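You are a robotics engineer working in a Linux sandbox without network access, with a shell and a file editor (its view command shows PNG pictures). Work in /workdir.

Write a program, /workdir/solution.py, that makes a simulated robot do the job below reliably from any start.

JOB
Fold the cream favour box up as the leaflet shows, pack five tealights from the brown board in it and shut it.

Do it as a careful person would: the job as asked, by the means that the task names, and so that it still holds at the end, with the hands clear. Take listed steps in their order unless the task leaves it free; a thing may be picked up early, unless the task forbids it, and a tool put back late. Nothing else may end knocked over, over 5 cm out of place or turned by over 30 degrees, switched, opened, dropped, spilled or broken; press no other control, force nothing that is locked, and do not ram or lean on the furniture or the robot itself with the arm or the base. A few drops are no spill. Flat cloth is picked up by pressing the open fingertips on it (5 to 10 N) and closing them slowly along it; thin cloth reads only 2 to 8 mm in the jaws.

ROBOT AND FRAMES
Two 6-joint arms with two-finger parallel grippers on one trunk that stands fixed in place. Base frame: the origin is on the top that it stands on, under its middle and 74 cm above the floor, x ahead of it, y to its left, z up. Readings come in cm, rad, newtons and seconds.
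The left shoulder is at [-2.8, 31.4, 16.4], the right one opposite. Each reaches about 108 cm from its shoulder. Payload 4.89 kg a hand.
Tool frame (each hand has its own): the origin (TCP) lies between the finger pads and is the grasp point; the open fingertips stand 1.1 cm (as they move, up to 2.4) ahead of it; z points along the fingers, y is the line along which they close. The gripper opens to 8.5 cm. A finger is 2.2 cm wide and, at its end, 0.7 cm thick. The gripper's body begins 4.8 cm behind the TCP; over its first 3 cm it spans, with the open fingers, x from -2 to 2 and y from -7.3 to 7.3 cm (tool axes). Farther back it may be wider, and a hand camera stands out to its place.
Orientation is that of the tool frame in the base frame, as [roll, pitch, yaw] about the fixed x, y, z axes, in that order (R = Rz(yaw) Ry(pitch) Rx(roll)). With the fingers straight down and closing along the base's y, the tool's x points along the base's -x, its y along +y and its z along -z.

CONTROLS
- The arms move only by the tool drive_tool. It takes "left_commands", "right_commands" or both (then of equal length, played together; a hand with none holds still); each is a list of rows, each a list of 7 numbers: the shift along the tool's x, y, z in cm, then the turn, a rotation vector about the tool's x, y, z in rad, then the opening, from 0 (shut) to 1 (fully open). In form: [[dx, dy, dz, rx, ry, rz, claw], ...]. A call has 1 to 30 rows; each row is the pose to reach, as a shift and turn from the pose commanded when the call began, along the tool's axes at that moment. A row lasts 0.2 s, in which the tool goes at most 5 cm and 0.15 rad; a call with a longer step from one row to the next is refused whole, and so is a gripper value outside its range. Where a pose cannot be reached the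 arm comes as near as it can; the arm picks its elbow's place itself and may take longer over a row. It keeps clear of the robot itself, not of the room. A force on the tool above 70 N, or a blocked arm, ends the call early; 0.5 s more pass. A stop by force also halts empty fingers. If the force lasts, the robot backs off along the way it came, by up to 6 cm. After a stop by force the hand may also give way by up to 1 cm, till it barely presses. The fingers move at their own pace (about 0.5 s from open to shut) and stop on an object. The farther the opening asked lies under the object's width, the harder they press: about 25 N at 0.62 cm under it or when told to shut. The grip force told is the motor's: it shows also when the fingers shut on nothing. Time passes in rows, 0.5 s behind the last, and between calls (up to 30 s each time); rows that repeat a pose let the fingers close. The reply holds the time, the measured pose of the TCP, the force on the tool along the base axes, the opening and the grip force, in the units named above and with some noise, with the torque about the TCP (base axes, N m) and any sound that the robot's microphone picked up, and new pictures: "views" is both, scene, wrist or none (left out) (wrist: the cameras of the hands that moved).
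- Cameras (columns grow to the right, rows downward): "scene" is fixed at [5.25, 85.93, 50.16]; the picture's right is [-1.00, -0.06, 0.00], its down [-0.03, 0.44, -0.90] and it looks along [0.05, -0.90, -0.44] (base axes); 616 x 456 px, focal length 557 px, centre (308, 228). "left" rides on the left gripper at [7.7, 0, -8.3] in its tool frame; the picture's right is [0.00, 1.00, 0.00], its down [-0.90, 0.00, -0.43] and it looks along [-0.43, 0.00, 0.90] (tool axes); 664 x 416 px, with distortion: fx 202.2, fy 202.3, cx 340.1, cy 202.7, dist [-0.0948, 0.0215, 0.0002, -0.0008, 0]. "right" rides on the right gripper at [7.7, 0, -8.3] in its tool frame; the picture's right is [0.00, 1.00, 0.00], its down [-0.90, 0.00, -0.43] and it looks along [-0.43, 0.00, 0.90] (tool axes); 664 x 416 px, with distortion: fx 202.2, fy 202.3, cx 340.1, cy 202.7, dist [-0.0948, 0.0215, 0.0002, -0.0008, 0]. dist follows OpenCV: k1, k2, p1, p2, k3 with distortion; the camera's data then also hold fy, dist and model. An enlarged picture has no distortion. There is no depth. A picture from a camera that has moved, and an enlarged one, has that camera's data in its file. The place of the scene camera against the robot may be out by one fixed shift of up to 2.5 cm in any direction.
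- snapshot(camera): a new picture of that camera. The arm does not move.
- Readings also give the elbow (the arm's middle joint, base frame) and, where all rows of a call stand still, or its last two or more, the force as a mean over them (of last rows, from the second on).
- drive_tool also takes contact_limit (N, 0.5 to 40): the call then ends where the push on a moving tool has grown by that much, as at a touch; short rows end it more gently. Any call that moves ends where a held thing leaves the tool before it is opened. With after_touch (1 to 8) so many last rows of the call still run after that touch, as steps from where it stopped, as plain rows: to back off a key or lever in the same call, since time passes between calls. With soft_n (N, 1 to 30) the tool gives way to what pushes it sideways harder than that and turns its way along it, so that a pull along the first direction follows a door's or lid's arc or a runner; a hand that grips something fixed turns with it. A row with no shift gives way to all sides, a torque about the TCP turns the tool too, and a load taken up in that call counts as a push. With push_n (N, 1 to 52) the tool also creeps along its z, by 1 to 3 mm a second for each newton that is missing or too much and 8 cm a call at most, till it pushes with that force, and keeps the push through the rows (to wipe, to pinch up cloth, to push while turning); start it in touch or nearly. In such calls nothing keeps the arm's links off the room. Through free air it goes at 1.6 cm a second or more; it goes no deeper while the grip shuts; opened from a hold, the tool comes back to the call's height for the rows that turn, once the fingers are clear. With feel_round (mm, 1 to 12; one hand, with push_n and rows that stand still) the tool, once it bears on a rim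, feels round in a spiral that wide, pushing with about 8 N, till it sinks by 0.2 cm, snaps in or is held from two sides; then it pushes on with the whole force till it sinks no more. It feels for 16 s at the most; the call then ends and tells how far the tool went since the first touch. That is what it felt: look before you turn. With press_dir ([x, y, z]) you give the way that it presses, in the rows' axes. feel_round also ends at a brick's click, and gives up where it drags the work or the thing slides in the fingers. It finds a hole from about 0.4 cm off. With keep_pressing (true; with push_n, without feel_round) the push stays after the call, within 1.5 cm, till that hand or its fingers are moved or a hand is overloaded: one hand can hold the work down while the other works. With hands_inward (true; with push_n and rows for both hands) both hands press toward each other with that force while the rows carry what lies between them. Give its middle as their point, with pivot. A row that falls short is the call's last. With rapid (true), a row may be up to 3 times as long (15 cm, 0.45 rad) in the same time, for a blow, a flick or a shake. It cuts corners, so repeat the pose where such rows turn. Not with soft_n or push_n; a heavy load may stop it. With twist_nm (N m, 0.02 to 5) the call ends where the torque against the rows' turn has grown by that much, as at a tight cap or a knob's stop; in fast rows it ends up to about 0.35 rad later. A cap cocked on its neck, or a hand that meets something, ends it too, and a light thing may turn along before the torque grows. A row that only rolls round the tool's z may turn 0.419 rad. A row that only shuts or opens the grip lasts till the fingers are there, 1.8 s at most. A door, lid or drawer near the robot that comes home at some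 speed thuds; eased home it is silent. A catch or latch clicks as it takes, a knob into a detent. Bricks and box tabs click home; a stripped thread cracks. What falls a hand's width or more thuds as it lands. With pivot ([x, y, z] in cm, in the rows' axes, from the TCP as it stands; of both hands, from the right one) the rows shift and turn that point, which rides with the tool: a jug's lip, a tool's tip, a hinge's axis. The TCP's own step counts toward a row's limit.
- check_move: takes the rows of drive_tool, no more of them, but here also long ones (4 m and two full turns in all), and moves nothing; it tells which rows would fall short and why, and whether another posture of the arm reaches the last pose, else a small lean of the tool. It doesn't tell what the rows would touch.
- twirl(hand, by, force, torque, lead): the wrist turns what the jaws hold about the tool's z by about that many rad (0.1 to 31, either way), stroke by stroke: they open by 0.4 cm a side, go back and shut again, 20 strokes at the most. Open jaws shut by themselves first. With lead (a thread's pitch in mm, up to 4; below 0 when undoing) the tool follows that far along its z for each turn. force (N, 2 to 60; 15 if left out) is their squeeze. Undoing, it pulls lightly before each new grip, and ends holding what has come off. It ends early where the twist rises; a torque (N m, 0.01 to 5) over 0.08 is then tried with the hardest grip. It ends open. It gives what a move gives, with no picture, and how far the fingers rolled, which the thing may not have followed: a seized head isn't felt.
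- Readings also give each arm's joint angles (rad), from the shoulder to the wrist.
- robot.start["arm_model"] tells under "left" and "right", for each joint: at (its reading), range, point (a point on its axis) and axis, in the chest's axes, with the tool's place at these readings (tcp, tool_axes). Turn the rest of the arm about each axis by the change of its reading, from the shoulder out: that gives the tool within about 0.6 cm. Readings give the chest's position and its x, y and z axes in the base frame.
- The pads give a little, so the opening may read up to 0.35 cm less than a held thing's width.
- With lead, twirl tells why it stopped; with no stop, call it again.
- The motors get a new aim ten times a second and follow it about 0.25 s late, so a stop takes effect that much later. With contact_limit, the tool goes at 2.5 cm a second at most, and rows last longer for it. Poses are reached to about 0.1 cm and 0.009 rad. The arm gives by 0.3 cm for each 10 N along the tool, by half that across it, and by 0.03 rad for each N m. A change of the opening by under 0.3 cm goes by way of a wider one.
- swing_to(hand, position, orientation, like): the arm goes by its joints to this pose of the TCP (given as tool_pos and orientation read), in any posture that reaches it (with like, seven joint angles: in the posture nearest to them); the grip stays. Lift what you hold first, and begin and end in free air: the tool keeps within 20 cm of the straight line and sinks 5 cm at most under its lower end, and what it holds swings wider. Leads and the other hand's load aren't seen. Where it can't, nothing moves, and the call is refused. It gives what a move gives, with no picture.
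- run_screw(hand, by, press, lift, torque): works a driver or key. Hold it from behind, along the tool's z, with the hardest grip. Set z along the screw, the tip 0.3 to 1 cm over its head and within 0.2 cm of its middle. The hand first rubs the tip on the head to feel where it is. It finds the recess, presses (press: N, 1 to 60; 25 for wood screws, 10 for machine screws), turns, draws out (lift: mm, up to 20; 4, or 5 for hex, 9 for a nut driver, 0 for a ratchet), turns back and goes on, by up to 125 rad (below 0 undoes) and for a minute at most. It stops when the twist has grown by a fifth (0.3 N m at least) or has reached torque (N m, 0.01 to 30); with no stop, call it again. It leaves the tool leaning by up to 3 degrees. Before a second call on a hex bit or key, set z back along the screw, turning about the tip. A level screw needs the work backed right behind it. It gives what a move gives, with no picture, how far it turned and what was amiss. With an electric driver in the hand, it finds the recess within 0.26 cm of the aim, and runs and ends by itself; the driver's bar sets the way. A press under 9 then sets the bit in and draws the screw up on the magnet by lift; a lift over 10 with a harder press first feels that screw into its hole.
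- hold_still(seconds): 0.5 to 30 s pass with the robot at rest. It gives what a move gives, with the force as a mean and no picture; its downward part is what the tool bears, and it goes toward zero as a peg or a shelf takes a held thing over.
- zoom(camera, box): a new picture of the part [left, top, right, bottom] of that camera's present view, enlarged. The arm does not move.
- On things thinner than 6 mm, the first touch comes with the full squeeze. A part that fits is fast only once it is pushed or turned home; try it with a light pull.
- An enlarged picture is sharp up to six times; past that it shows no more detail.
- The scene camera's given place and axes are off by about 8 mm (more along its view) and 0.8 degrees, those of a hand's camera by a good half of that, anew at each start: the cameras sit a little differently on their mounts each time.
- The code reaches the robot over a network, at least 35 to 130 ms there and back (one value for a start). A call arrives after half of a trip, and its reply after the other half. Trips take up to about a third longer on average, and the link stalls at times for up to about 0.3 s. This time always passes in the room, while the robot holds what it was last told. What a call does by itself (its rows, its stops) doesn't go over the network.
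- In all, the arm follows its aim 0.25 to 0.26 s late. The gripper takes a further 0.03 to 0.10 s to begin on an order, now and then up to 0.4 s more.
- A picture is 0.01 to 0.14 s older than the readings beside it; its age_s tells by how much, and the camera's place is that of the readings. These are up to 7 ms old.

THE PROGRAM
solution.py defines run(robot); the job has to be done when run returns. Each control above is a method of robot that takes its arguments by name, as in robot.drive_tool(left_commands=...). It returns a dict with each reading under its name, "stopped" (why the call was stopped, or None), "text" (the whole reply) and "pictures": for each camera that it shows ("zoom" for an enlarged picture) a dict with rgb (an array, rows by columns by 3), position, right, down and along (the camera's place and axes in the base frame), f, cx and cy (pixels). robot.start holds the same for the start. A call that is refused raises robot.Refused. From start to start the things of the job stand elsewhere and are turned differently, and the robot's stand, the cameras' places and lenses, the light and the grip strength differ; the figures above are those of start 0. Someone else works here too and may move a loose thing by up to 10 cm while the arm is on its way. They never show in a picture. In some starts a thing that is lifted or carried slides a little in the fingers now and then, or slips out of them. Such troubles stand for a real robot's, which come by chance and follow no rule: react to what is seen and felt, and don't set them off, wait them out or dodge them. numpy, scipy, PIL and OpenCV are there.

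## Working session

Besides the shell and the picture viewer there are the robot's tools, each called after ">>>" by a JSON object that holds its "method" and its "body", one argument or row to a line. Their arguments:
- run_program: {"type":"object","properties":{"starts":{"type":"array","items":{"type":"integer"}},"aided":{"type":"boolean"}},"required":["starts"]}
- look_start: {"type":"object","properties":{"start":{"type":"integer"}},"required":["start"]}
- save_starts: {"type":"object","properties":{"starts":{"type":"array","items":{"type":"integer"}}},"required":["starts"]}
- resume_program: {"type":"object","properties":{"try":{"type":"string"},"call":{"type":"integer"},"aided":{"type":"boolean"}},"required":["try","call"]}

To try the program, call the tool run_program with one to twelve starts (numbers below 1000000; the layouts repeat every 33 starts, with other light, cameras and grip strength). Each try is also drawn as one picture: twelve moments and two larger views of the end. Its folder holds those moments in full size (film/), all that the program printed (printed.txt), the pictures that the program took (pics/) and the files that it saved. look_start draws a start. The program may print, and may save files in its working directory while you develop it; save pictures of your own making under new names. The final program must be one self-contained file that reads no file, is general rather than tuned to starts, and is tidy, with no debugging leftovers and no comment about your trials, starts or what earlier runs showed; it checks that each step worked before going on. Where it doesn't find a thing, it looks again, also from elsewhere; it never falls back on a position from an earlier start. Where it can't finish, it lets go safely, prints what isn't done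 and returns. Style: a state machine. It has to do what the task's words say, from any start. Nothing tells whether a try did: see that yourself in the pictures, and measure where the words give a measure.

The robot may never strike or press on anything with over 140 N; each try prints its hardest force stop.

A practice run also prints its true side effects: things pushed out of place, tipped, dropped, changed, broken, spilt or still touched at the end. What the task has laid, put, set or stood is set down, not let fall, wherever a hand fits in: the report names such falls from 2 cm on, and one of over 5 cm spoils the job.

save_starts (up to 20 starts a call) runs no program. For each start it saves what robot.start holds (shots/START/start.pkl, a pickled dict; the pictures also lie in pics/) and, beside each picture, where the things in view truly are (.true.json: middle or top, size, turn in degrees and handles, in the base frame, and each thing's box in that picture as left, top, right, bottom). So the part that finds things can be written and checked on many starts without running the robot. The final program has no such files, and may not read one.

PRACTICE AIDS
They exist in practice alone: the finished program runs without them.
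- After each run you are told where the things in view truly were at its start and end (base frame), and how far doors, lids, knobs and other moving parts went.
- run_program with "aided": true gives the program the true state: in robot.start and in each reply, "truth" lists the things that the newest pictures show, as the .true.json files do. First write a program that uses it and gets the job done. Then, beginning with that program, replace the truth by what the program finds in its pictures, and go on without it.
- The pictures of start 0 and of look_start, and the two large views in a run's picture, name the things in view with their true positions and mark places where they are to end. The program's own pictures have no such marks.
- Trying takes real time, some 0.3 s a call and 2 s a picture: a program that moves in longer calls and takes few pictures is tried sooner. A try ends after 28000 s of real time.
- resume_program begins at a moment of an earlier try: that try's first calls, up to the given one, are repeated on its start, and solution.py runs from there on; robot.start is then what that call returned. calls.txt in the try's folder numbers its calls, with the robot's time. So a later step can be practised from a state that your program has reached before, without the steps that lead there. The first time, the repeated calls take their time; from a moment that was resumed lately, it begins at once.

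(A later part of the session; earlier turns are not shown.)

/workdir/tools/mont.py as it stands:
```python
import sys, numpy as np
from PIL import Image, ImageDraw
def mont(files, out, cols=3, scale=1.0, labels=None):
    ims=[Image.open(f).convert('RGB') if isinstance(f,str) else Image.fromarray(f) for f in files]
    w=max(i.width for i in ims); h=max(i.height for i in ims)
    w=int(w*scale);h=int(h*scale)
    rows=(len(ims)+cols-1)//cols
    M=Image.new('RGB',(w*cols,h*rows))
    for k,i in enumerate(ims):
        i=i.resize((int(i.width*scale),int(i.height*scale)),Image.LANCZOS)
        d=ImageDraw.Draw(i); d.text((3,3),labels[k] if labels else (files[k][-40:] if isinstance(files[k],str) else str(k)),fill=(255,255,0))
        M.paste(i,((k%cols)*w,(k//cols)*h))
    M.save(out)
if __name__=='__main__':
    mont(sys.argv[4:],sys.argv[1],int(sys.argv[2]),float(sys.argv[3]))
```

```bash
cd /workdir; python3 tools/mont.py tmp/m2.png 3 1 shots/{14,16,19,20,21,29,11,17,28}/pics/000_scene.png; grep -l "large taped" shots/*/pics/*.true.json; python3 - <<'E'
import json,glob
seen=set()
for f in sorted(glob.glob('shots/*/pics/*.true.json')):
    for t in json.load(open(f))['things']:
        if t['name'] not in seen:
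            seen.add(t['name']); print(f,t)
E
```

```text
shots/14/pics/000_left.true.json
shots/14/pics/000_right.true.json
shots/14/pics/000_scene.true.json
shots/16/pics/000_left.true.json
shots/16/pics/000_right.true.json
shots/16/pics/000_scene.true.json
shots/20/pics/000_left.true.json
shots/20/pics/000_right.true.json
shots/20/pics/000_scene.true.json
shots/21/pics/000_left.true.json
shots/21/pics/000_right.true.json
shots/21/pics/000_scene.true.json
shots/29/pics/000_left.true.json
shots/29/pics/000_right.true.json
shots/29/pics/000_scene.true.json
shots/0/pics/000_left.true.json {'name': 'cream favour box', 'centre': [14.0, 17.5, 0.2], 'size': [17.3, 13.3, 0.3], 'yaw': -170.0, 'tilt': 0, 'foot_top_z': [0.0, 0.3], 'box': [441, -12, 549, 68]}
shots/0/pics/000_left.true.json {'name': 'tealight', 'centre': [9.6, -24.2, 1.9], 'size': [4.2, 4.2, 2.0], 'yaw': -87.0, 'tilt': 0, 'foot_top_z': [0.9, 2.9]}
shots/0/pics/000_left.true.json {'name': 'box leaflet', 'centre': [40.6, -1.9, 13.3], 'size': [42.0, 19.3, 26.5], 'yaw': -105.0, 'tilt': 0, 'foot_top_z': [0.0, 26.5], 'box': [-50, 73, 548, 408]}
shots/0/pics/000_left.true.json {'name': 'cream favour box left lid wing', 'centre': [27.3, 1.1, 0.2], 'handles': [[29.2, 0.2, 0.2]], 'moves': 'turns', 'axis': [0.18, -0.98, 0.0], 'pivot': [25.3, 1.1, 0.2], 'now': 0.0, 'shut_open': [90.0, 0.0], 'box': [327, 63, 405, 109]}
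shots/0/pics/000_left.true.json {'name': 'cream favour box left back ear', 'centre': [26.8, 10.3, 0.2], 'handles': [[26.1, 7.9, 0.2]], 'moves': 'turns', 'axis': [-0.98, -0.18, 0.0], 'pivot': [26.3, 13.3, 0.2], 'now': 0.0, 'shut_open': [90.0, 0.0], 'box': [405, 62, 449, 104]}
shots/0/pics/000_left.true.json {'name': 'cream favour box lid flap', 'centre': [18.7, -8.6, 0.2], 'handles': [[18.9, -10.1, 0.2]], 'moves': 'turns', 'axis': [-0.98, -0.18, 0.0], 'pivot': [18.3, -6.4, 0.2], 'now': 0.0, 'shut_open': [90.0, 0.0], 'box': [267, -14, 323, 77]}
shots/0/pics/000_left.true.json {'name': 'cream favour box lid', 'centre': [17.2, -0.4, 0.2], 'moves': 'turns', 'axis': [-0.98, -0.18, 0.0], 'pivot': [16.1, 5.7, 0.2], 'now': -0.0, 'shut_open': [90.0, 0.0], 'box': [305, -14, 408, 81]}
shots/0/pics/000_left.true.json {'name': 'cream favour box back wall', 'centre': [15.6, 8.3, 0.2], 'moves': 'turns', 'axis': [-0.98, -0.18, 0.0], 'pivot': [15.2, 10.9, 0.2], 'now': -0.0, 'shut_open': [90.0, 0.0], 'box': [404, -13, 449, 70]}
shots/0/pics/000_left.true.json {'name': 'cream favour box left side', 'centre': [25.1, 19.5, 0.2], 'moves': 'turns', 'axis': [0.18, -0.98, 0.0], 'pivot': [22.5, 19.0, 0.2], 'now': -0.0, 'shut_open': [90.0, 0.0], 'box': [443, 43, 536, 105]}
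shots/0/pics/000_left.true.json {'name': 'cream favour box right lid wing', 'centre': [7.2, -2.5, 0.2], 'handles': [[5.8, -4.0, 0.2]], 'moves': 'turns', 'axis': [-0.18, 0.98, 0.0], 'pivot': [9.1, -1.8, 0.2], 'now': 0.0, 'shut_open': [90.0, 0.0]}
shots/0/pics/000_left.true.json {'name': 'cream favour box left front ear', 'centre': [23.5, 28.6, 0.2], 'handles': [[22.0, 30.6, 0.2]], 'moves': 'turns', 'axis': [0.98, 0.18, 0.0], 'pivot': [24.1, 25.7, 0.2], 'now': -0.0, 'shut_open': [90.0, 0.0], 'box': [525, 41, 577, 89]}
shots/0/pics/000_left.true.json {'name': 'brown board', 'centre': [9.6, -24.2, 0.5], 'size': [17.0, 24.0, 0.9], 'yaw': -87.0, 'tilt': 0, 'foot_top_z': [0.0, 0.9], 'box': [102, -15, 251, 52]}
shots/1/pics/000_left.true.json {'name': 'cream favour box inside', 'top': [18.0, 16.3, 0.3], 'size': [14.6, 9.6], 'yaw': 149.0}
shots/1/pics/000_left.true.json {'name': 'cream favour box front wall', 'centre': [23.0, 24.4, 0.2], 'moves': 'turns', 'axis': [0.85, -0.52, 0.0], 'pivot': [21.6, 22.1, 0.2], 'now': -0.0, 'shut_open': [90.0, 0.0], 'box': [441, -12, 517, 61]}
shots/1/pics/000_left.true.json {'name': 'cream favour box wall top', 'centre': [24.5, 26.9, 0.2], 'moves': 'turns', 'axis': [0.85, -0.52, 0.0], 'pivot': [24.3, 26.6, 0.2], 'now': -0.0, 'shut_open': [90.0, 0.0], 'box': [465, -11, 522, 60]}
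shots/11/pics/000_left.true.json {'name': 'cream favour box right front ear', 'centre': [25.2, 13.9, 0.2], 'handles': [[24.9, 11.6, 0.2]], 'moves': 'turns', 'axis': [-1.0, -0.05, 0.0], 'pivot': [25.1, 16.8, 0.2], 'now': -0.0, 'shut_open': [90.0, 0.0], 'box': [467, -11, 519, 23]}
shots/11/pics/000_left.true.json {'name': 'cream favour box inner wall', 'centre': [14.3, 7.2, 0.2], 'handles': [[14.4, 5.4, 0.2]], 'moves': 'turns', 'axis': [-1.0, -0.05, 0.0], 'pivot': [14.1, 9.9, 0.2], 'now': 0.0, 'shut_open': [90.0, 0.0]}
shots/11/pics/000_left.true.json {'name': 'cream favour box right side', 'centre': [24.7, 23.1, 0.2], 'moves': 'turns', 'axis': [0.05, -1.0, 0.0], 'pivot': [22.1, 22.9, 0.2], 'now': -0.0, 'shut_open': [90.0, 0.0], 'box': [509, -23, 633, 22]}
shots/14/pics/000_left.true.json {'name': 'cream favour box right back ear', 'centre': [29.7, -10.4, 0.2], 'handles': [[29.4, -8.2, 0.2]], 'moves': 'turns', 'axis': [1.0, -0.06, 0.0], 'pivot': [29.6, -13.4, 0.2], 'now': 0.0, 'shut_open': [90.0, 0.0], 'box': [-15, 78, 50, 114]}
shots/14/pics/000_left.true.json {'name': 'large taped parcel', 'centre': [30.0, 83.0, 9.0], 'size': [16.9, 22.4, 6.3], 'yaw': 178.0, 'tilt': 0, 'foot_top_z': [5.8, 12.1], 'box': [444, -2, 716, 161]}
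```

View /workdir/tmp/m2.png

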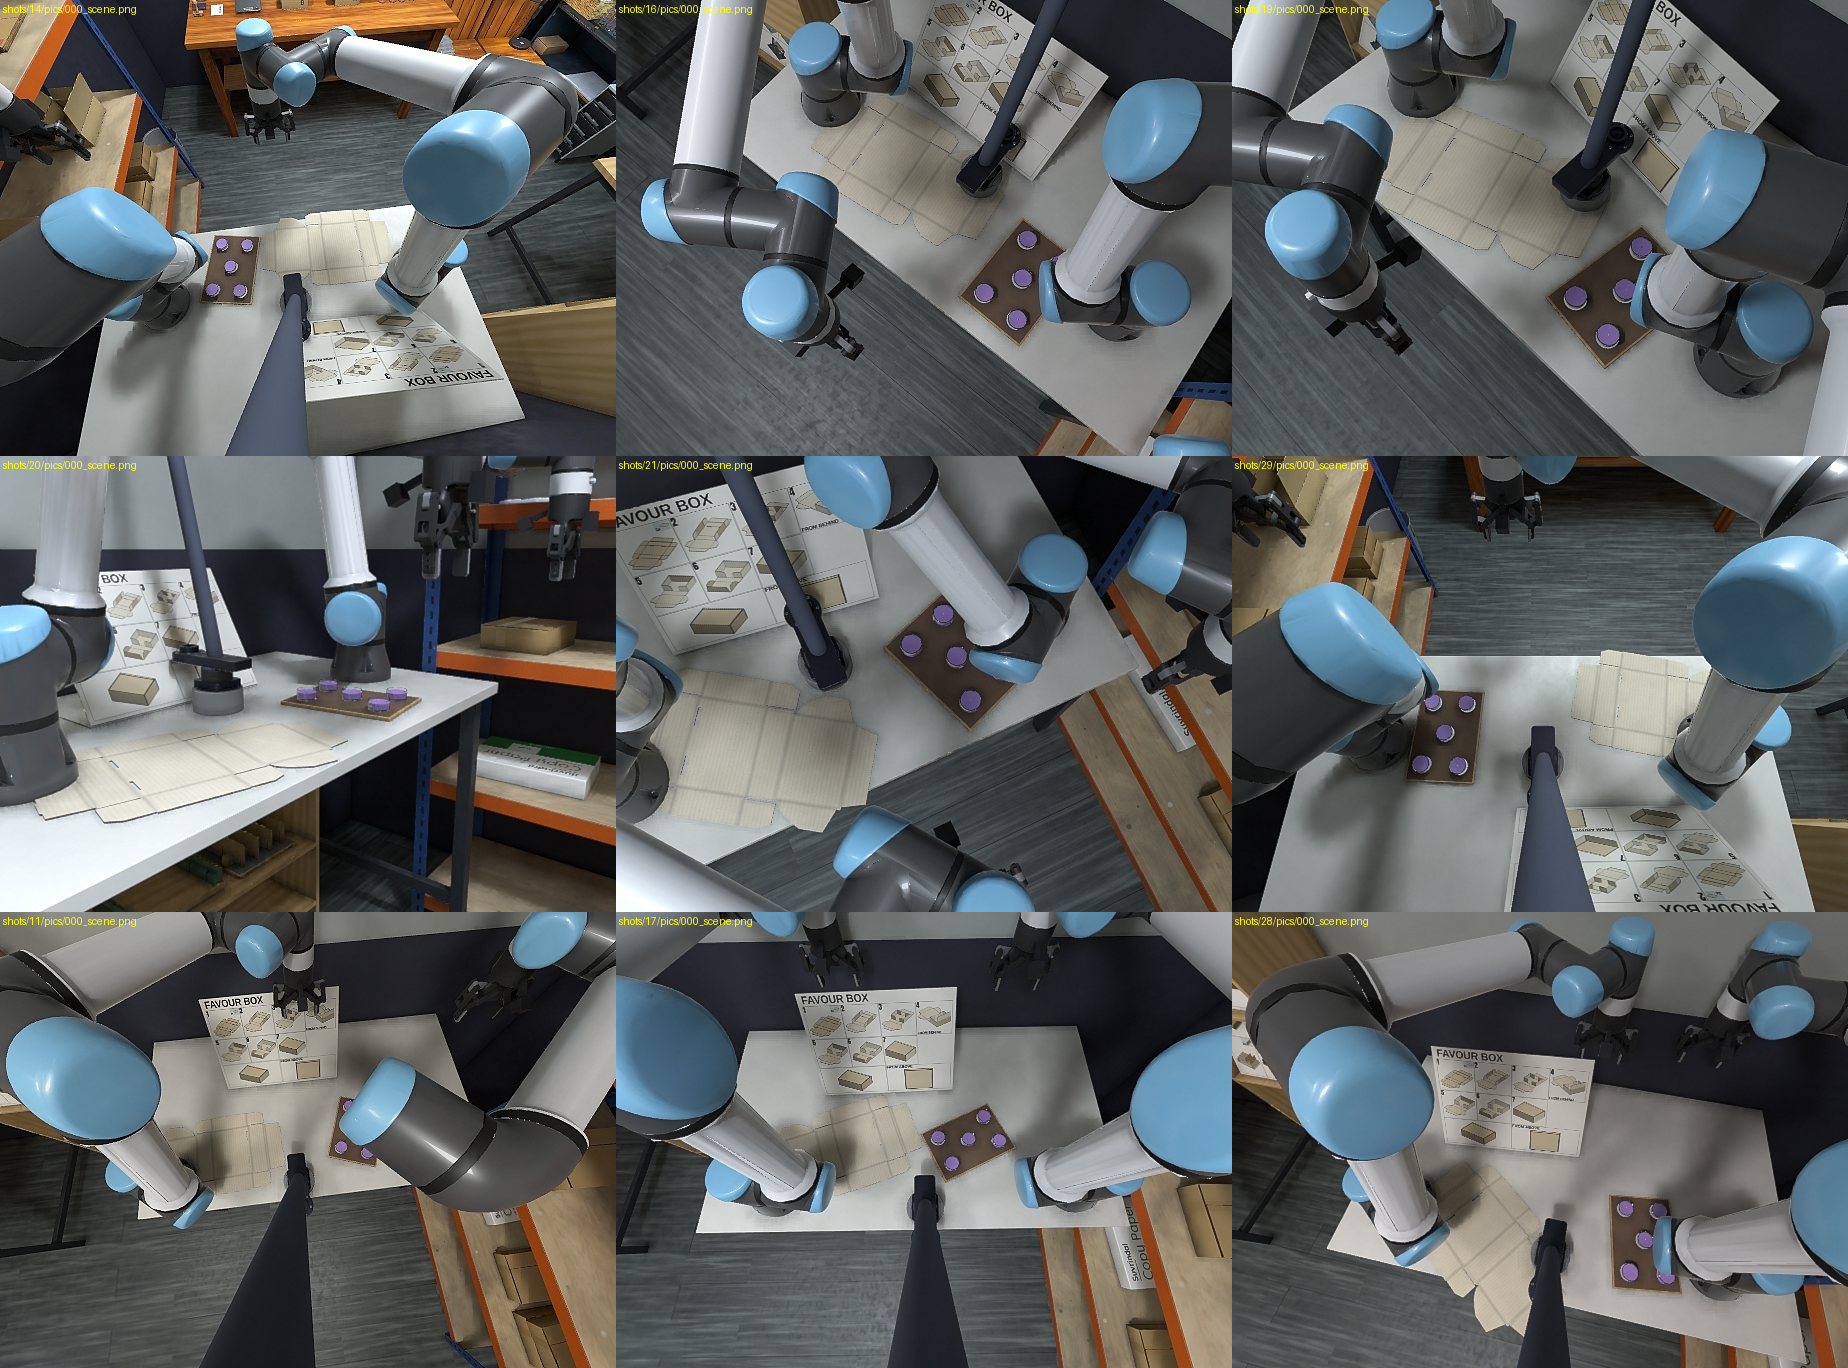

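```bash
cd /workdir; cat > solution.py <<'E'
import numpy as np, os, sys
def run(robot):
    print(os.getcwd(), sys.version, [a for a in dir(robot) if not a.startswith('_')])
    print([ (t['name']) for t in robot.start.get('truth',[])] if isinstance(robot.start.get('truth'),list) else robot.start.get('truth'))
    for box in ([112,30,362,200],[125,55,245,145],[225,45,345,135],[135,100,255,190],[230,100,350,190],[100,195,370,395]):
        r=robot.zoom(camera='scene',box=box)
        print(r['text'], r['pictures']['zoom']['rgb'].shape)
E
```

```text
(no output)
```

>>> {"method": "run_program", "body": {
  "starts": [1],
  "aided": true
}}

```text
start 1: the program ran to its end; ended at 0 s after 6 calls; force stops 0; side effects: none; picture: runs/004_start1/film.png
truly, at the start (base frame, cm): cream favour box middle [18.1, 16.4, 0.2], turned 149.0 degrees; tealight middle [8.1, -24.6, 1.9], turned -115.0 degrees; cream favour box inside top [18.0, 16.3, 0.3], turned 149.0 degrees; tealight middle [24.0, -26.8, 1.9], turned -64.0 degrees; tealight middle [16.7, -21.2, 1.9], turned -98.0 degrees; tealight middle [9.3, -15.7, 1.9], turned -132.0 degrees; tealight middle [25.2, -17.9, 1.9], turned -81.0 degrees; box leaflet middle [47.1, 3.3, 13.3], turned -95.0 degrees; cream favour box left side middle [27.8, 10.5, 0.2], turned to -0.0 degrees (shut 90.0, open 0.0); cream favour box left front ear middle [32.6, 18.4, 0.2], turned to -0.0 degrees (shut 90.0, open 0.0); cream favour box left back ear middle [22.9, 2.7, 0.2], turned to 0.0 degrees (shut 90.0, open 0.0); cream favour box left lid wing middle [17.2, -4.6, 0.2], turned to 0.0 degrees (shut 90.0, open 0.0); cream favour box front wall middle [23.0, 24.4, 0.2], turned to -0.0 degrees (shut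 90.0, open 0.0); cream favour box wall top middle [24.5, 26.9, 0.2], turned to -0.0 degrees (shut 90.0, open 0.0)
truly, at the end (base frame, cm): cream favour box middle [18.1, 16.4, 0.2], turned 149.0 degrees; tealight middle [8.1, -24.6, 1.9], turned -115.0 degrees; cream favour box inside top [18.0, 16.3, 0.3], turned 149.0 degrees; tealight middle [24.0, -26.8, 1.9], turned -64.0 degrees; tealight middle [16.7, -21.2, 1.9], turned -98.0 degrees; tealight middle [9.3, -15.7, 1.9], turned -132.0 degrees; tealight middle [25.2, -17.9, 1.9], turned -81.0 degrees; box leaflet middle [47.1, 3.3, 13.3], turned -95.0 degrees; cream favour box left side middle [27.8, 10.5, 0.2], turned to -0.0 degrees (shut 90.0, open 0.0); cream favour box left front ear middle [32.6, 18.4, 0.2], turned to -0.0 degrees (shut 90.0, open 0.0); cream favour box left back ear middle [22.9, 2.7, 0.2], turned to 0.0 degrees (shut 90.0, open 0.0); cream favour box left lid wing middle [17.2, -4.6, 0.2], turned to 0.0 degrees (shut 90.0, open 0.0); cream favour box front wall middle [23.0, 24.4, 0.2], turned to -0.0 degrees (shut 90.0, open 0.0); cream favour box wall top middle [24.5, 26.9, 0.2], turned to -0.0 degrees (shut 90.0, open 0.0)
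truly, parts that move: cream favour box left side turns from 90 (shut) to 0 (open) degrees: -0 at the start, -0 to -0 on the way, -0 at the end; cream favour box left front ear turns from 90 (shut) to 0 (open) degrees: -0 at the start, -0 to -0 on the way, -0 at the end; cream favour box left back ear turns from 90 (shut) to 0 (open) degrees: 0 at the start, 0 to 0 on the way, 0 at the end; cream favour box left lid wing turns from 90 (shut) to 0 (open) degrees: 0 at the start, 0 to 0 on the way, 0 at the end; cream favour box front wall turns from 90 (shut) to 0 (open) degrees: -0 at the start, -0 to -0 on the way, -0 at the end; cream favour box wall top turns from 90 (shut) to 0 (open) degrees: -0 at the start, -0 to -0 on the way, -0 at the end
/workdir/runs/004_start1 3.13.15 (main, Aug  5 2026, 12:25:43) [GCC 15.3.0] ['Refused', 'start']
['cream favour box', 'tealight', 'cream favour box inside', 'tealight', 'tealight', 'tealight', 'tealight', 'box leaflet', 'cream favour box left side', 'cream favour box left front ear', 'cream favour box left back ear', 'cream favour box left lid wing', 'cream favour box front wall', 'cream favour box wall top']
2.46 times; it has an f, cx and cy of its own (456, 616, 3)
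5.07 times; it has an f, cx and cy of its own (456, 616, 3)
5.07 times; it has an f, cx and cy of its own (456, 616, 3)
5.07 times; it has an f, cx and cy of its own (456, 616, 3)
5.07 times; it has an f, cx and cy of its own (456, 616, 3)
2.28 times; it has an f, cx and cy of its own (456, 616, 3)
```

```bash
cd /workdir; ls -R runs/004_start1; cat runs/004_start1/calls.txt; python3 tools/mont.py tmp/m1.png 3 1 runs/004_start1/pics/*zoom*.png
```

```text
runs/004_start1:
calls.txt
film
film.png
pics
printed.txt
solution.py

runs/004_start1/film:
00_0s.png
01_0s.png
02_0s.png
03_0s.png
04_0s.png
05_0s.png
06_0s.png
07_0s.png
08_0s.png
09_0s.png
10_0s.png
11_0s.png

runs/004_start1/pics:
000_left.json
000_left.png
000_right.json
000_right.png
000_scene.json
000_scene.png
001_zoom.json
001_zoom.png
002_zoom.json
002_zoom.png
003_zoom.json
003_zoom.png
004_zoom.json
004_zoom.png
005_zoom.json
005_zoom.png
006_zoom.json
006_zoom.png
1 0.1 s zoom
2 0.2 s zoom
3 0.2 s zoom
4 0.3 s zoom
5 0.4 s zoom
6 0.4 s zoom
```

View /workdir/tmp/m1.png

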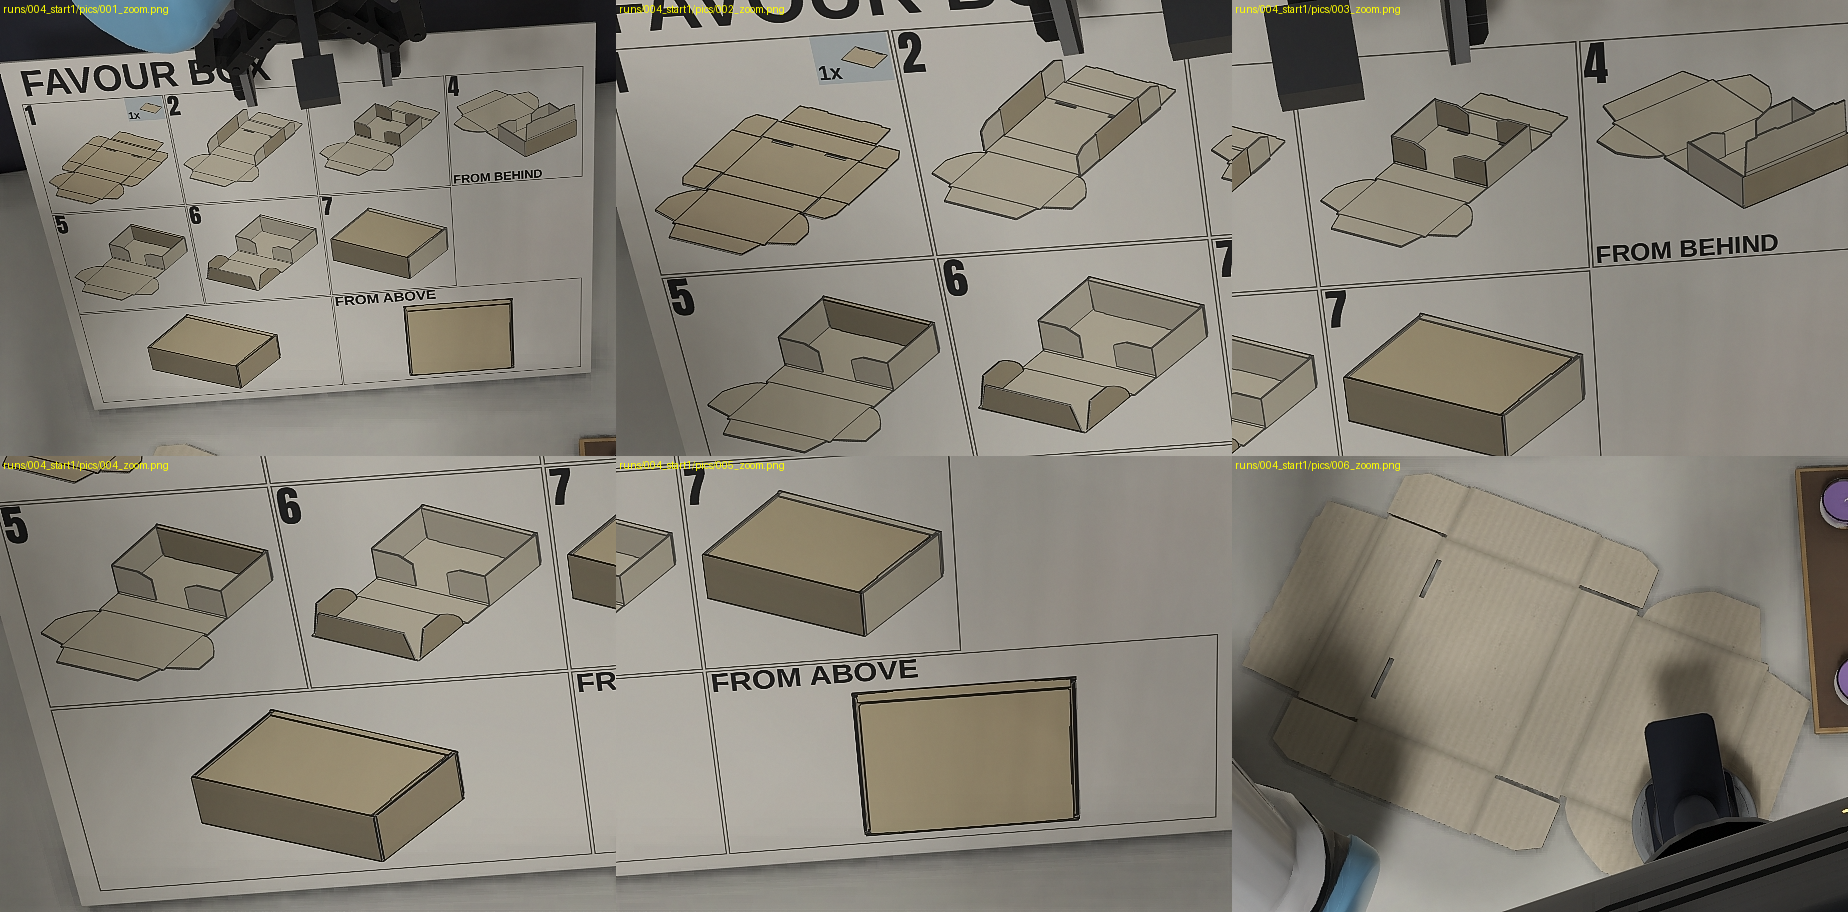

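```bash
cd /workdir; cat > tools/geo.py <<'E'
import json,glob,numpy as np,collections
acc=collections.defaultdict(lambda: collections.defaultdict(list))
for s in range(33):
    th={}
    for c in ['scene','left','right']:
        for t in json.load(open(f'shots/{s}/pics/000_{c}.true.json'))['things']: th[t['name']]=t
    b=th['cream favour box']; a=np.radians(b['yaw'])
    R=np.array([[np.cos(a),-np.sin(a),0],[np.sin(a),np.cos(a),0],[0,0,1]]); c=np.array(b['centre']);c[2]=0
    for n,t in th.items():
        if n.startswith('cream favour box '):
            for k in ['centre','pivot','top']:
                if k in t: acc[n][k].append(R.T@(np.array(t[k])-c))
            if 'handles' in t: acc[n]['h'].append(R.T@(np.array(t['handles'][0])-c))
            if 'axis' in t: acc[n]['ax'].append(R.T@(np.array(t['axis'])))
for n in sorted(acc):
    print(n[17:],len(acc[n].get('centre',[])),{k:np.round(np.mean(v,0),2).tolist() for k,v in acc[n].items()})
E
python3 tools/geo.py
cat > lib0.py <<'E'
import numpy as np, time, pickle
from scipy.spatial.transform import Rotation as Rot
np.set_printoptions(precision=2, suppress=True, linewidth=200)
Z=np.array([0,0,1.])
def unit(v):
    v=np.asarray(v,float); return v/np.linalg.norm(v)
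def rot(axis,deg): return Rot.from_rotvec(unit(axis)*np.radians(deg)).as_matrix()
def frame(z,y=None,x=None):
    z=unit(z)
    if y is not None:
        y=np.asarray(y,float); y=unit(y-z*(y@z)); x=np.cross(y,z)
    else:
        x=np.asarray(x,float); x=unit(x-z*(x@z)); y=np.cross(z,x)
    return np.column_stack([x,y,z])
def tipz(w):
    s=(w/2-0.577)/5.715
    return 2.4-5.715*(0.995-np.sqrt(1-s*s))
class Hand:
    def __init__(s,name,r):
        s.name=name; s.read(r); s.p=s.mp.copy(); s.R=s.mR.copy(); s.claw=1.0
    def read(s,r):
        n=s.name
        s.mp=np.array(r[n+'_tool_pos'],float); s.mR=Rot.from_euler('xyz',r[n+'_orientation']).as_matrix()
        s.f=np.array(r[n+'_ft_force'],float); s.w=r[n+'_gripper_width']; s.q=np.array(r[n+'_joint angles'])
        s.tq=np.array(r[n+'_wrist_torque']); s.gf=r[n+'_finger_force']
class Rig:
    def __init__(s,robot):
        s.robot=robot; s.r=robot.start; s.L=Hand('left',s.r); s.Rt=Hand('right',s.r); s.truth={}
        s.n=0; s.take(s.r)
        for h in (s.L,s.Rt): h.claw=min(1,h.w/8.5)
    def take(s,r):
        s.r=r
        for h in (s.L,s.Rt):
            if h.name+'_tool_pos' in r: h.read(r)
        for t in r.get('truth') or []: s.truth[t['name'].replace('cream favour ','').replace('box ','')]=t
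        return r
    def call(s,name,**k):
        s.n+=1
        return s.take(getattr(s.robot,name)(**k))
    def move(s,paths,v=4.0,w=0.14,views='none',hold=0,**opt):
        """paths: {hand:[(p,R,claw),...]} equal length"""
        hs=list(paths); n=len(paths[hs[0]])
        rows={h:[] for h in hs}; cur={h:(h.p,h.R,h.claw) for h in hs}
        for i in range(n):
            k=1; tg={}
            for h in hs:
                p,R,c=paths[h][i]; p0,R0,c0=cur[h]
                p=p0 if p is None else np.asarray(p,float); R=R0 if R is None else R; c=c0 if c is None else c
                rv=Rot.from_matrix(R0.T@R).as_rotvec(); tg[h]=(p,R,c,rv)
                k=max(k,int(np.ceil(np.linalg.norm(p-p0)/v-1e-9)),int(np.ceil(np.linalg.norm(rv)/w-1e-9)))
            for h in hs:
                p,R,c,rv=tg[h]; p0,R0,c0=cur[h]
                for j in range(1,k+1):
                    a=j/k; rows[h].append((p0+(p-p0)*a,R0@Rot.from_rotvec(rv*a).as_matrix(),c0+(c-c0)*a))
                cur[h]=(p,R,c)
        for h in hs: rows[h]+= [rows[h][-1]]*hold
        N=len(rows[hs[0]]); i=0
        while i<N:
            j=min(N,i+30)
            for h in hs:
                for m in range(i,j):
                    if np.linalg.norm(Rot.from_matrix(h.R.T@rows[h][m][1]).as_rotvec())>2.6: j=m; break
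            k={}
            for h in hs:
                k[h.name+'_commands']=[[*map(float,h.R.T@(p-h.p)),*map(float,Rot.from_matrix(h.R.T@R).as_rotvec()),float(np.clip(c,0,1))] for p,R,c in rows[h][i:j]]
            r=s.call('drive_tool',views=views if j==N else 'none',**k,**opt)
            for h in hs:
                h.p,h.R,h.claw=rows[h][j-1]
                if r['stopped'] or 'push_n' in opt or 'soft_n' in opt or np.linalg.norm(h.p-h.mp)>1.5:
                    if not r['stopped'] and 'push_n' not in opt: print('  short',h.name,h.p,h.mp, extra(r))
                    h.p,h.R=h.mp.copy(),h.mR.copy()
            if r['stopped']:
                print('  stopped:',r['stopped']); break
            i=j
        return r
    def go(s,h,p=None,R=None,c=None,**k): return s.move({h:[(p,R,c)]},**k)
    def angles(s): return {k:t['now'] for k,t in s.truth.items() if 'now' in t}
    def log(s,tag,*hs):
        print(f"[{s.n}] {tag} t={s.r.get('time')}",*[f"{h.name[0]} p={h.mp} d={h.mp-h.p} f={h.f} w={h.w}" for h in hs], extra(s.r))
def extra(r):
    keys=('time','left_','right_','chest')
    return ' | '.join(l for l in r['text'].split('\n') if not l.startswith(keys))
E
cat > e1.py <<'E'
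def run(robot):
    g=Rig(robot); L,Rt=g.L,g.Rt
    b=g.truth['box']; c=np.array([*b['centre'][:2],0]); B=rot(Z,b['yaw'])
    W=lambda x,y,z=0: c+B@np.array([x,y,z])
    t0=time.time()
    g.go(L,L.p+[0,0,10]); 
    g.go(L,[28,12,28],frame(-Z,x=[-1,0,0]),views='wrist'); g.log('look',L)
    g.call('zoom',camera='left',box=[200,0,520,200])
    for claw in (1,0.5,0):
        g.go(L,W(-3,8,5),None,claw,hold=3)
        g.go(L,W(-3,8,0),v=0.3,contact_limit=3); g.log('touch',L)
        g.call('hold_still',seconds=0.5); g.log('still',L)
        g.go(L,L.p+[0,0,-0.2],hold=2); g.log('press',L)
        g.go(L,L.p+[0,0,3]); g.log('up',L)
    print(time.time()-t0)
    print(g.r['text'])
E
cat lib0.py e1.py > solution.py
```

```text
back wall 6 {'centre': [-0.02, 9.32, 0.2], 'pivot': [-0.01, 6.66, 0.2], 'ax': [1.0, -0.0, 0.0]}
front wall 3 {'centre': [-0.05, -9.36, 0.2], 'pivot': [-0.03, -6.69, 0.2], 'ax': [-1.0, 0.01, 0.0]}
inner wall 4 {'centre': [-0.0, -15.28, 0.2], 'pivot': [-0.01, -12.66, 0.2], 'h': [-0.0, -17.1, 0.2], 'ax': [-1.0, 0.0, 0.0]}
inside 0 {'top': [-0.01, 0.15, 0.3]}
left back ear 15 {'centre': [-11.3, 9.24, 0.2], 'pivot': [-11.38, 6.31, 0.2], 'h': [-10.25, 11.51, 0.2], 'ax': [1.0, -0.0, 0.0]}
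left front ear 9 {'centre': [-11.32, -9.25, 0.2], 'pivot': [-11.41, -6.31, 0.2], 'h': [-10.26, -11.52, 0.2], 'ax': [-1.0, 0.0, 0.0]}
left lid wing 14 {'centre': [-10.15, 18.44, 0.2], 'pivot': [-8.18, 18.13, 0.2], 'h': [-11.87, 19.71, 0.2], 'ax': [0.0, 1.0, 0.0]}
left side 13 {'centre': [-11.32, -0.02, 0.2], 'pivot': [-8.67, 0.01, 0.2], 'ax': [-0.0, 1.0, 0.0]}
lid 8 {'centre': [0.03, 18.13, 0.2], 'pivot': [0.02, 11.94, 0.2], 'ax': [1.0, -0.0, 0.0]}
lid flap 8 {'centre': [0.02, 26.47, 0.2], 'pivot': [0.04, 24.25, 0.2], 'h': [0.03, 27.97, 0.2], 'ax': [1.0, -0.0, 0.0]}
right back ear 5 {'centre': [11.3, 9.26, 0.2], 'pivot': [11.39, 6.33, 0.2], 'h': [10.88, 11.51, 0.2], 'ax': [1.0, -0.0, 0.0]}
right front ear 7 {'centre': [11.29, -9.27, 0.2], 'pivot': [11.36, -6.35, 0.2], 'h': [10.86, -11.54, 0.2], 'ax': [-1.0, 0.0, 0.0]}
right lid wing 6 {'centre': [10.19, 18.45, 0.2], 'pivot': [8.21, 18.14, 0.2], 'h': [11.91, 19.71, 0.2], 'ax': [-0.0, -1.0, 0.0]}
right side 8 {'centre': [11.33, -0.03, 0.2], 'pivot': [8.65, -0.03, 0.2], 'ax': [-0.0, -1.0, 0.0]}
wall top 5 {'centre': [-0.02, -12.32, 0.2], 'pivot': [-0.02, -11.98, 0.2], 'ax': [-1.0, 0.01, 0.0]}
```

>>> {"method": "run_program", "body": {
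  "starts": [1],
  "aided": true
}}

```text
start 1: the program ran to its end; ended at 26 s after 18 calls; force stops 0; side effects: none; picture: runs/005_start1/film.png
truly, at the start (base frame, cm): cream favour box middle [18.1, 16.4, 0.2], turned 149.0 degrees; tealight middle [8.1, -24.6, 1.9], turned -115.0 degrees; cream favour box inside top [18.0, 16.3, 0.3], turned 149.0 degrees; tealight middle [24.0, -26.8, 1.9], turned -64.0 degrees; tealight middle [16.7, -21.2, 1.9], turned -98.0 degrees; tealight middle [9.3, -15.7, 1.9], turned -132.0 degrees; tealight middle [25.2, -17.9, 1.9], turned -81.0 degrees; box leaflet middle [47.1, 3.3, 13.3], turned -95.0 degrees; cream favour box left side middle [27.8, 10.5, 0.2], turned to -0.0 degrees (shut 90.0, open 0.0); cream favour box left front ear middle [32.6, 18.4, 0.2], turned to -0.0 degrees (shut 90.0, open 0.0); cream favour box left back ear middle [22.9, 2.7, 0.2], turned to 0.0 degrees (shut 90.0, open 0.0); cream favour box left lid wing middle [17.2, -4.6, 0.2], turned to 0.0 degrees (shut 90.0, open 0.0); cream favour box front wall middle [23.0, 24.4, 0.2], turned to -0.0 degrees (shut 90.0, open 0.0); cream favour box wall top middle [24.5, 26.9, 0.2], turned to -0.0 degrees (shut 90.0, open 0.0)
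truly, at the end (base frame, cm): cream favour box middle [18.1, 16.4, 0.2], turned 149.0 degrees; tealight middle [8.1, -24.6, 1.9], turned -115.0 degrees; cream favour box inside top [18.0, 16.3, 0.3], turned 149.0 degrees; tealight middle [24.0, -26.8, 1.9], turned -64.0 degrees; tealight middle [16.7, -21.2, 1.9], turned -98.0 degrees; tealight middle [9.3, -15.7, 1.9], turned -132.0 degrees; tealight middle [25.2, -17.9, 1.9], turned -81.0 degrees; cream favour box back wall middle [13.3, 8.5, 0.2], turned to 0.0 degrees (shut 90.0, open 0.0); cream favour box left back ear middle [22.9, 2.6, 0.2], turned to 0.1 degrees (shut 90.0, open 0.0); cream favour box lid middle [8.7, 1.0, 0.2], turned to 0.0 degrees (shut 90.0, open 0.0); cream favour box left side middle [27.8, 10.5, 0.2], turned to 0.0 degrees (shut 90.0, open 0.0); cream favour box left lid wing middle [17.2, -4.6, 0.2], turned to 0.0 degrees (shut 90.0, open 0.0); cream favour box right back ear middle [3.6, 14.4, 0.2], turned to 0.1 degrees (shut 90.0, open 0.0); cream favour box right side middle [8.5, 22.3, 0.2], turned to 0.0 degrees (shut 90.0, open 0.0); cream favour box right lid wing middle [-0.2, 6.0, 0.2], turned to 0.0 degrees (shut 90.0, open 0.0); cream favour box front wall middle [23.0, 24.4, 0.2], turned to 0.0 degrees (shut 90.0, open 0.0)
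truly, parts that move: cream favour box left side turns from 90 (shut) to 0 (open) degrees: -0 at the start, -0 to -0 on the way, 0 at the end; cream favour box left front ear turns from 90 (shut) to 0 (open) degrees: -0 at the start, -0 to -0 on the way, -0 at the end; cream favour box left back ear turns from 90 (shut) to 0 (open) degrees: 0 at the start, 0 to 0.1 on the way, 0.1 at the end; cream favour box left lid wing turns from 90 (shut) to 0 (open) degrees: 0 at the start, 0 to 0 on the way, 0 at the end; cream favour box front wall turns from 90 (shut) to 0 (open) degrees: -0 at the start, -0 to -0 on the way, 0 at the end; cream favour box wall top turns from 90 (shut) to 0 (open) degrees: -0 at the start, -0 to -0 on the way, -0 at the end; cream favour box back wall turns from 90 (shut) to 0 (open) degrees: -0 at the start, -0 to -0 on the way, 0 at the end; cream favour box inner wall turns from 90 (shut) to 0 (open) degrees: -0 at the start, -0 to -0 on the way, -0 at the end
w 11 (left hand): the force on the tool changed by as much as was asked; the commanded pose now lies on the row's line, as far along as the tool got
[10] touch t=16.2 l p=[16.6   7.98  2.52] d=[0. 0. 0.] f=[ 1.  -1.8  1. ] w=4.22 left joints allow a turn about the tool's z of: [3.84, -2.094] | stopped in row 11 (left hand): the force on the tool changed by as much as was asked; the commanded pose now lies on the row's line, as far along as the tool got
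[11] still t=17.3 l p=[16.6   8.07  2.53] d=[0.   0.09 0.01] f=[0.2 0.6 1.3] w=4.22 
[12] press t=18.5 l p=[16.59  8.01  2.48] d=[-0.01  0.03  0.16] f=[-0.9  2.4  6.4] w=4.29 left joints allow a turn about the tool's z of: [3.84, -2.094]
[13] up t=19.2 l p=[16.54  8.05  5.32] d=[-0.06  0.07  0.  ] f=[-0.3 -0.5  0.2] w=4.23 left joints allow a turn about the tool's z of: [3.84, -2.094]
  stopped: stopped in row 10 (left hand): the force on the tool changed by as much as was asked; the commanded pose now lies on the row's line, as far along as the tool got
[15] touch t=23.1 l p=[16.47  8.08  2.68] d=[0. 0. 0.] f=[-0.2 -0.3  0.4] w=0.0 left joints allow a turn about the tool's z of: [3.84, -2.094] | stopped in row 10 (left hand): the force on the tool changed by as much as was asked; the commanded pose now lies on the row's line, as far along as the tool got
[16] still t=24.1 l p=[16.47  8.08  2.68] d=[0. 0. 0.] f=[ 0.7 -0.1  0.6] w=0.0 
[17] press t=25.3 l p=[16.47  8.08  2.66] d=[0.   0.   0.18] f=[-2.2  0.6  6.9] w=0.0 left joints allow a turn about the tool's z of: [3.84, -2.094]
[18] up t=26.1 l p=[16.41  8.    5.49] d=[-0.06 -0.08  0.01] f=[-0.1  0.3 -0.1] w=0.0 left joints allow a turn about the tool's z of: [3.84, -2.094]
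33.167823791503906
time: 26.1
left_tool_pos: [16.41, 8.0, 5.49]
left_orientation: [-3.138, 0.002, -3.141]
left_ft_force: [-0.1, 0.3, -0.1]
left_wrist_torque: [-0.01, -0.02, 0.03]
left_gripper_width: 0.0
left_finger_force: 20.3
left_joint angles: [0.887, -0.082, 0.0, 2.487, 2.41, 1.571, 0.887]
left_elbow: [3.53, 44.3, 58.79]
right_tool_pos: [45.67, -49.07, 26.35]
right_orientation: [3.142, 0.0, 3.141]
right_ft_force: [-0.5, 0.5, 0.8]
right_wrist_torque: [0.0, 0.01, 0.02]
right_gripper_width: 8.51
right_finger_force: 0.0
right_joint angles: [-0.515, -0.251, 0.0, 2.002, 1.751, 1.571, -0.515]
right_elbow: [-2.92, -35.98, 57.64]
left joints allow a turn about the tool's z of: [3.84, -2.094]
chest position: [-0.03, -0.01, 16.4]
chest axes: [[1.0, 0.0, 0.0], [0.0, 1.0, 0.0], [0.0, 0.0, 1.0]]
```

```bash
cd /workdir; head -12 runs/005_start1/printed.txt | cut -c1-200; ls runs/005_start1/pics;  python3 tools/mont.py tmp/m1.png 2 1.3 runs/005_start1/pics/00[23]*.png runs/005_start1/film/{06,11}*
```

```text
[2] look t=3.2 l p=[27.88 11.92 28.19] d=[-0.12 -0.08  0.19] f=[-0.1  0.3 -0.1] w=8.54 left joints allow a turn about the tool's z of: [3.491, -2.443]
  stopped: stopped in row 14 (left hand): the force on the tool changed by as much as was asked; the commanded pose now lies on the row's line, as far along as the tool got
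[5] touch t=9.2 l p=[16.51  7.93  1.38] d=[0. 0. 0.] f=[-0.7  0.7  0.4] w=8.54 left joints allow a turn about the tool's z of: [3.84, -2.094] | stopped in row 14 (left hand): the force on the tool cha
[6] still t=10.2 l p=[16.52  8.03  1.37] d=[ 0.01  0.1  -0.01] f=[-0.8 -0.3 -0.6] w=8.54 
[7] press t=11.4 l p=[16.53  8.03  1.36] d=[0.02 0.1  0.18] f=[-0.8  0.5  1.9] w=8.54 left joints allow a turn about the tool's z of: [3.84, -2.094]
[8] up t=12.2 l p=[16.55  8.04  4.18] d=[0.04 0.11 0.  ] f=[ 0.3  0.1 -0.3] w=8.54 left joints allow a turn about the tool's z of: [3.84, -2.094]
  stopped: stopped in row 11 (left hand): the force on the tool changed by as much as was asked; the commanded pose now lies on the row's line, as far along as the tool got
[10] touch t=16.2 l p=[16.6   7.98  2.52] d=[0. 0. 0.] f=[ 1.  -1.8  1. ] w=4.22 left joints allow a turn about the tool's z of: [3.84, -2.094] | stopped in row 11 (left hand): the force on the tool c
[11] still t=17.3 l p=[16.6   8.07  2.53] d=[0.   0.09 0.01] f=[0.2 0.6 1.3] w=4.22 
[12] press t=18.5 l p=[16.59  8.01  2.48] d=[-0.01  0.03  0.16] f=[-0.9  2.4  6.4] w=4.29 left joints allow a turn about the tool's z of: [3.84, -2.094]
[13] up t=19.2 l p=[16.54  8.05  5.32] d=[-0.06  0.07  0.  ] f=[-0.3 -0.5  0.2] w=4.23 left joints allow a turn about the tool's z of: [3.84, -2.094]
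  stopped: stopped in row 10 (left hand): the force on the tool changed by as much as was asked; the commanded pose now lies on the row's line, as far along as the tool got
000_left.json
000_left.png
000_right.json
000_right.png
000_scene.json
000_scene.png
002_left.json
002_left.png
003_zoom.json
003_zoom.png
```

View /workdir/tmp/m1.png

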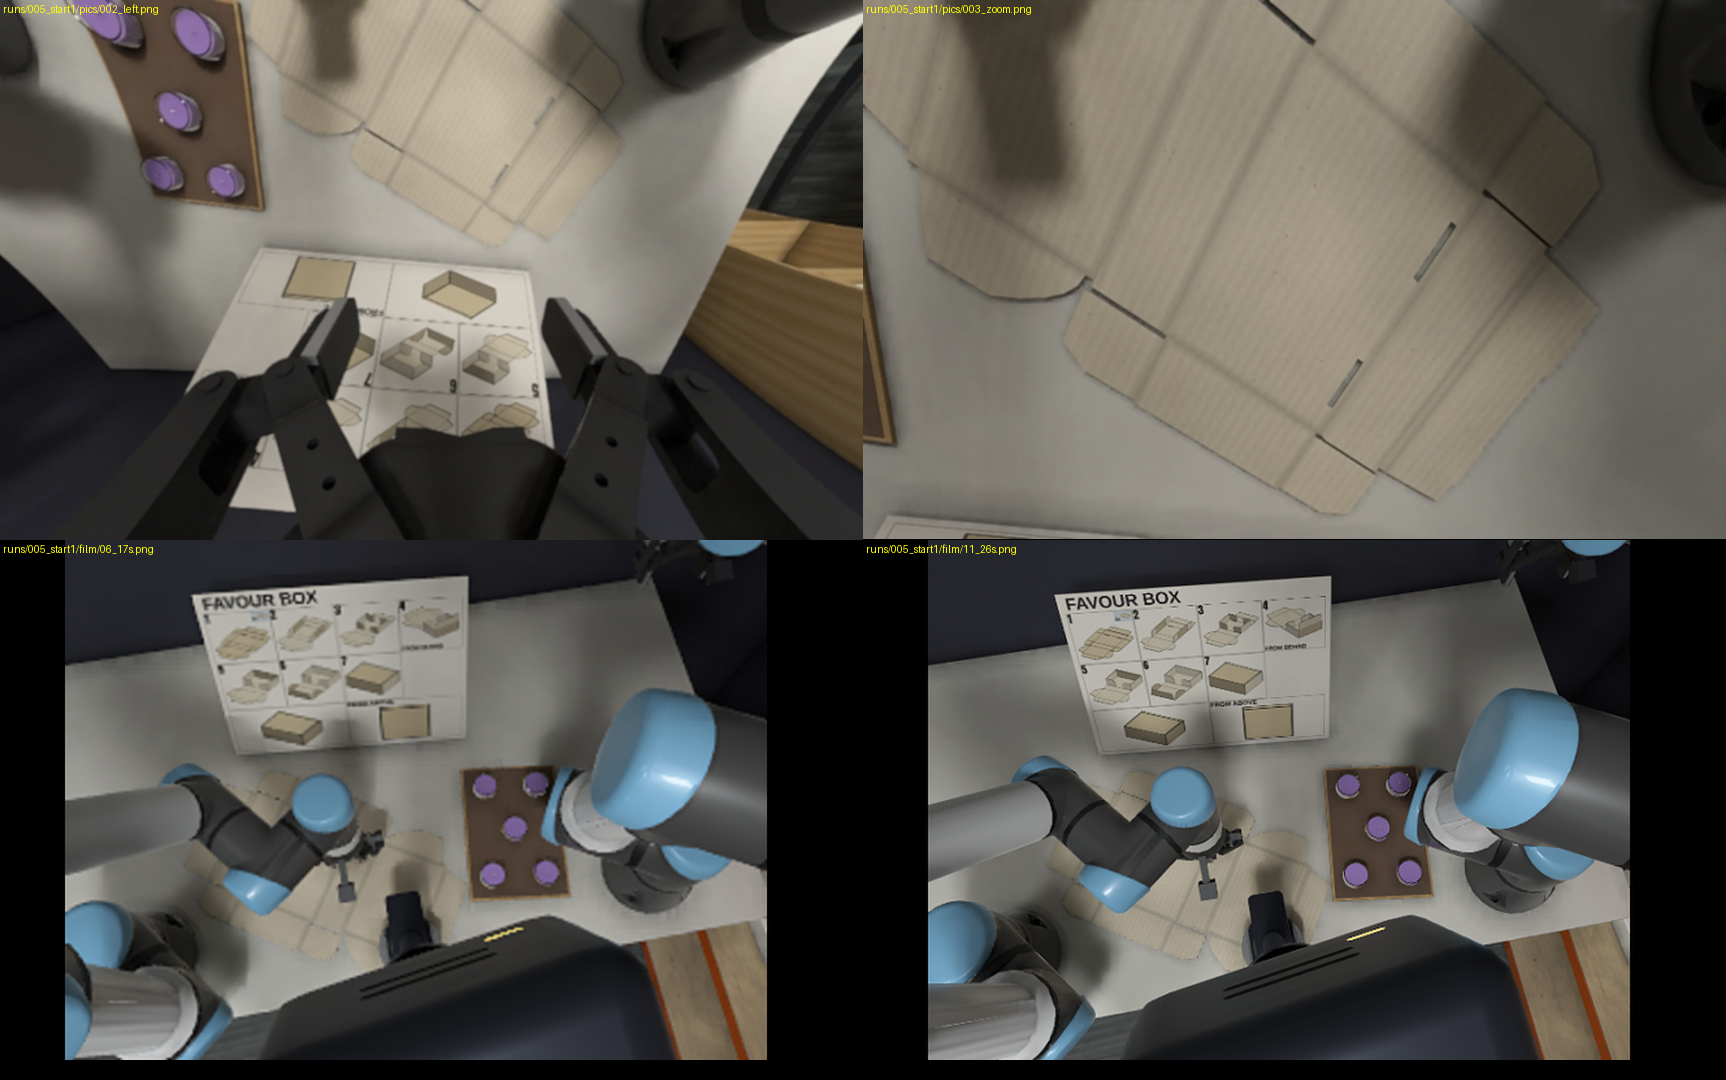

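```bash
cd /workdir; sed -i "s/keys=('time','left_','right_','chest')/keys=('time','left_','right_','chest','left joints','right joints','stopped in row')/; s/print('  stopped:',r\['stopped'\])/print('  stopped:',r['stopped'][:70])/" lib0.py
cat > e2.py <<'E'
def run(robot):
    g=Rig(robot); L,Rt=g.L,g.Rt
    b=g.truth['box']; c=np.array([*b['centre'][:2],0]); B=rot(Z,b['yaw'])
    W=lambda x,y,z=0: c+B@np.array([x,y,z])
    ex,ey=B[:,0],B[:,1]
    g.move({L:[(L.p+[0,0,10],None,0)],Rt:[(Rt.p+[0,0,10],None,0)]})
    RL=frame(rot(ey,25)@-Z,x=ex)      # holder leans to +x
    RR=frame(-Z,y=-ex)
    if RR[0,0]>0: RR=frame(-Z,y=ex)
    print(RL,RR)
    g.move({L:[(W(5,0,25),RL,0),(W(3,0,2)-RL[:,2]*2.4,RL,0)],Rt:[(W(-15,0,35)+[0,-25,0],RR,0),(W(-15,0,25)+[0,-25,0],RR,0)]})
    g.go(L,L.p-3*Z,v=0.3,contact_limit=3)
    g.go(L,L.p-0.3*Z,hold=2); g.log('hold',L)
    def fp(x,z): return W(x-0.7,0,z+2.4)
    g.move({Rt:[(fp(-15,15),None,None),(fp(-15,1),None,None)]})
    g.go(Rt,Rt.p-2*Z,v=0.3,contact_limit=3); g.log('table',Rt)
    g.go(Rt,Rt.p+0.05*Z+0.0*ex,hold=1)
    g.go(Rt,Rt.p+2*ex,v=0.1,contact_limit=2); g.log('edge',Rt,L); 
    q=B.T@(Rt.p-c); print('edge at',q+[0.7,0,-2.4])
    x0=q[0]+0.7; z0=q[2]-2.4; Lr=-8.66-x0
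    def arc(th,r): 
        t=np.radians(th); return fp(-8.66-r*np.cos(t),z0+r*np.sin(t))
    for th in (0,8,20,35):
        g.go(Rt,arc(th,Lr-0.08-0.002*th),v=0.4,hold=2,views='scene' if th>10 else 'none'); g.log(f'arc {th}',Rt); print(g.angles().get('left side'))
    for th in (60,90,110,130):
        g.move({Rt:[(arc(t,Lr-1),None,None) for t in np.arange(th-20,th+1,10)]},v=0.7,hold=2,views='scene'); g.log(f'arc {th}',Rt); print(g.angles().get('left side'))
        if th>=90:
            p=Rt.p.copy()
            g.move({Rt:[(arc(t,Lr-1),None,None) for t in np.arange(th-10,59,-10)]+[(arc(30,Lr+2),None,None)]},v=1,hold=2,views='scene'); print('  released',g.angles().get('left side'))
    g.call('hold_still',seconds=10); g.call('snapshot',camera='scene'); print('later',g.angles())
E
cat lib0.py e2.py > solution.py
```

```text
(no output)
```

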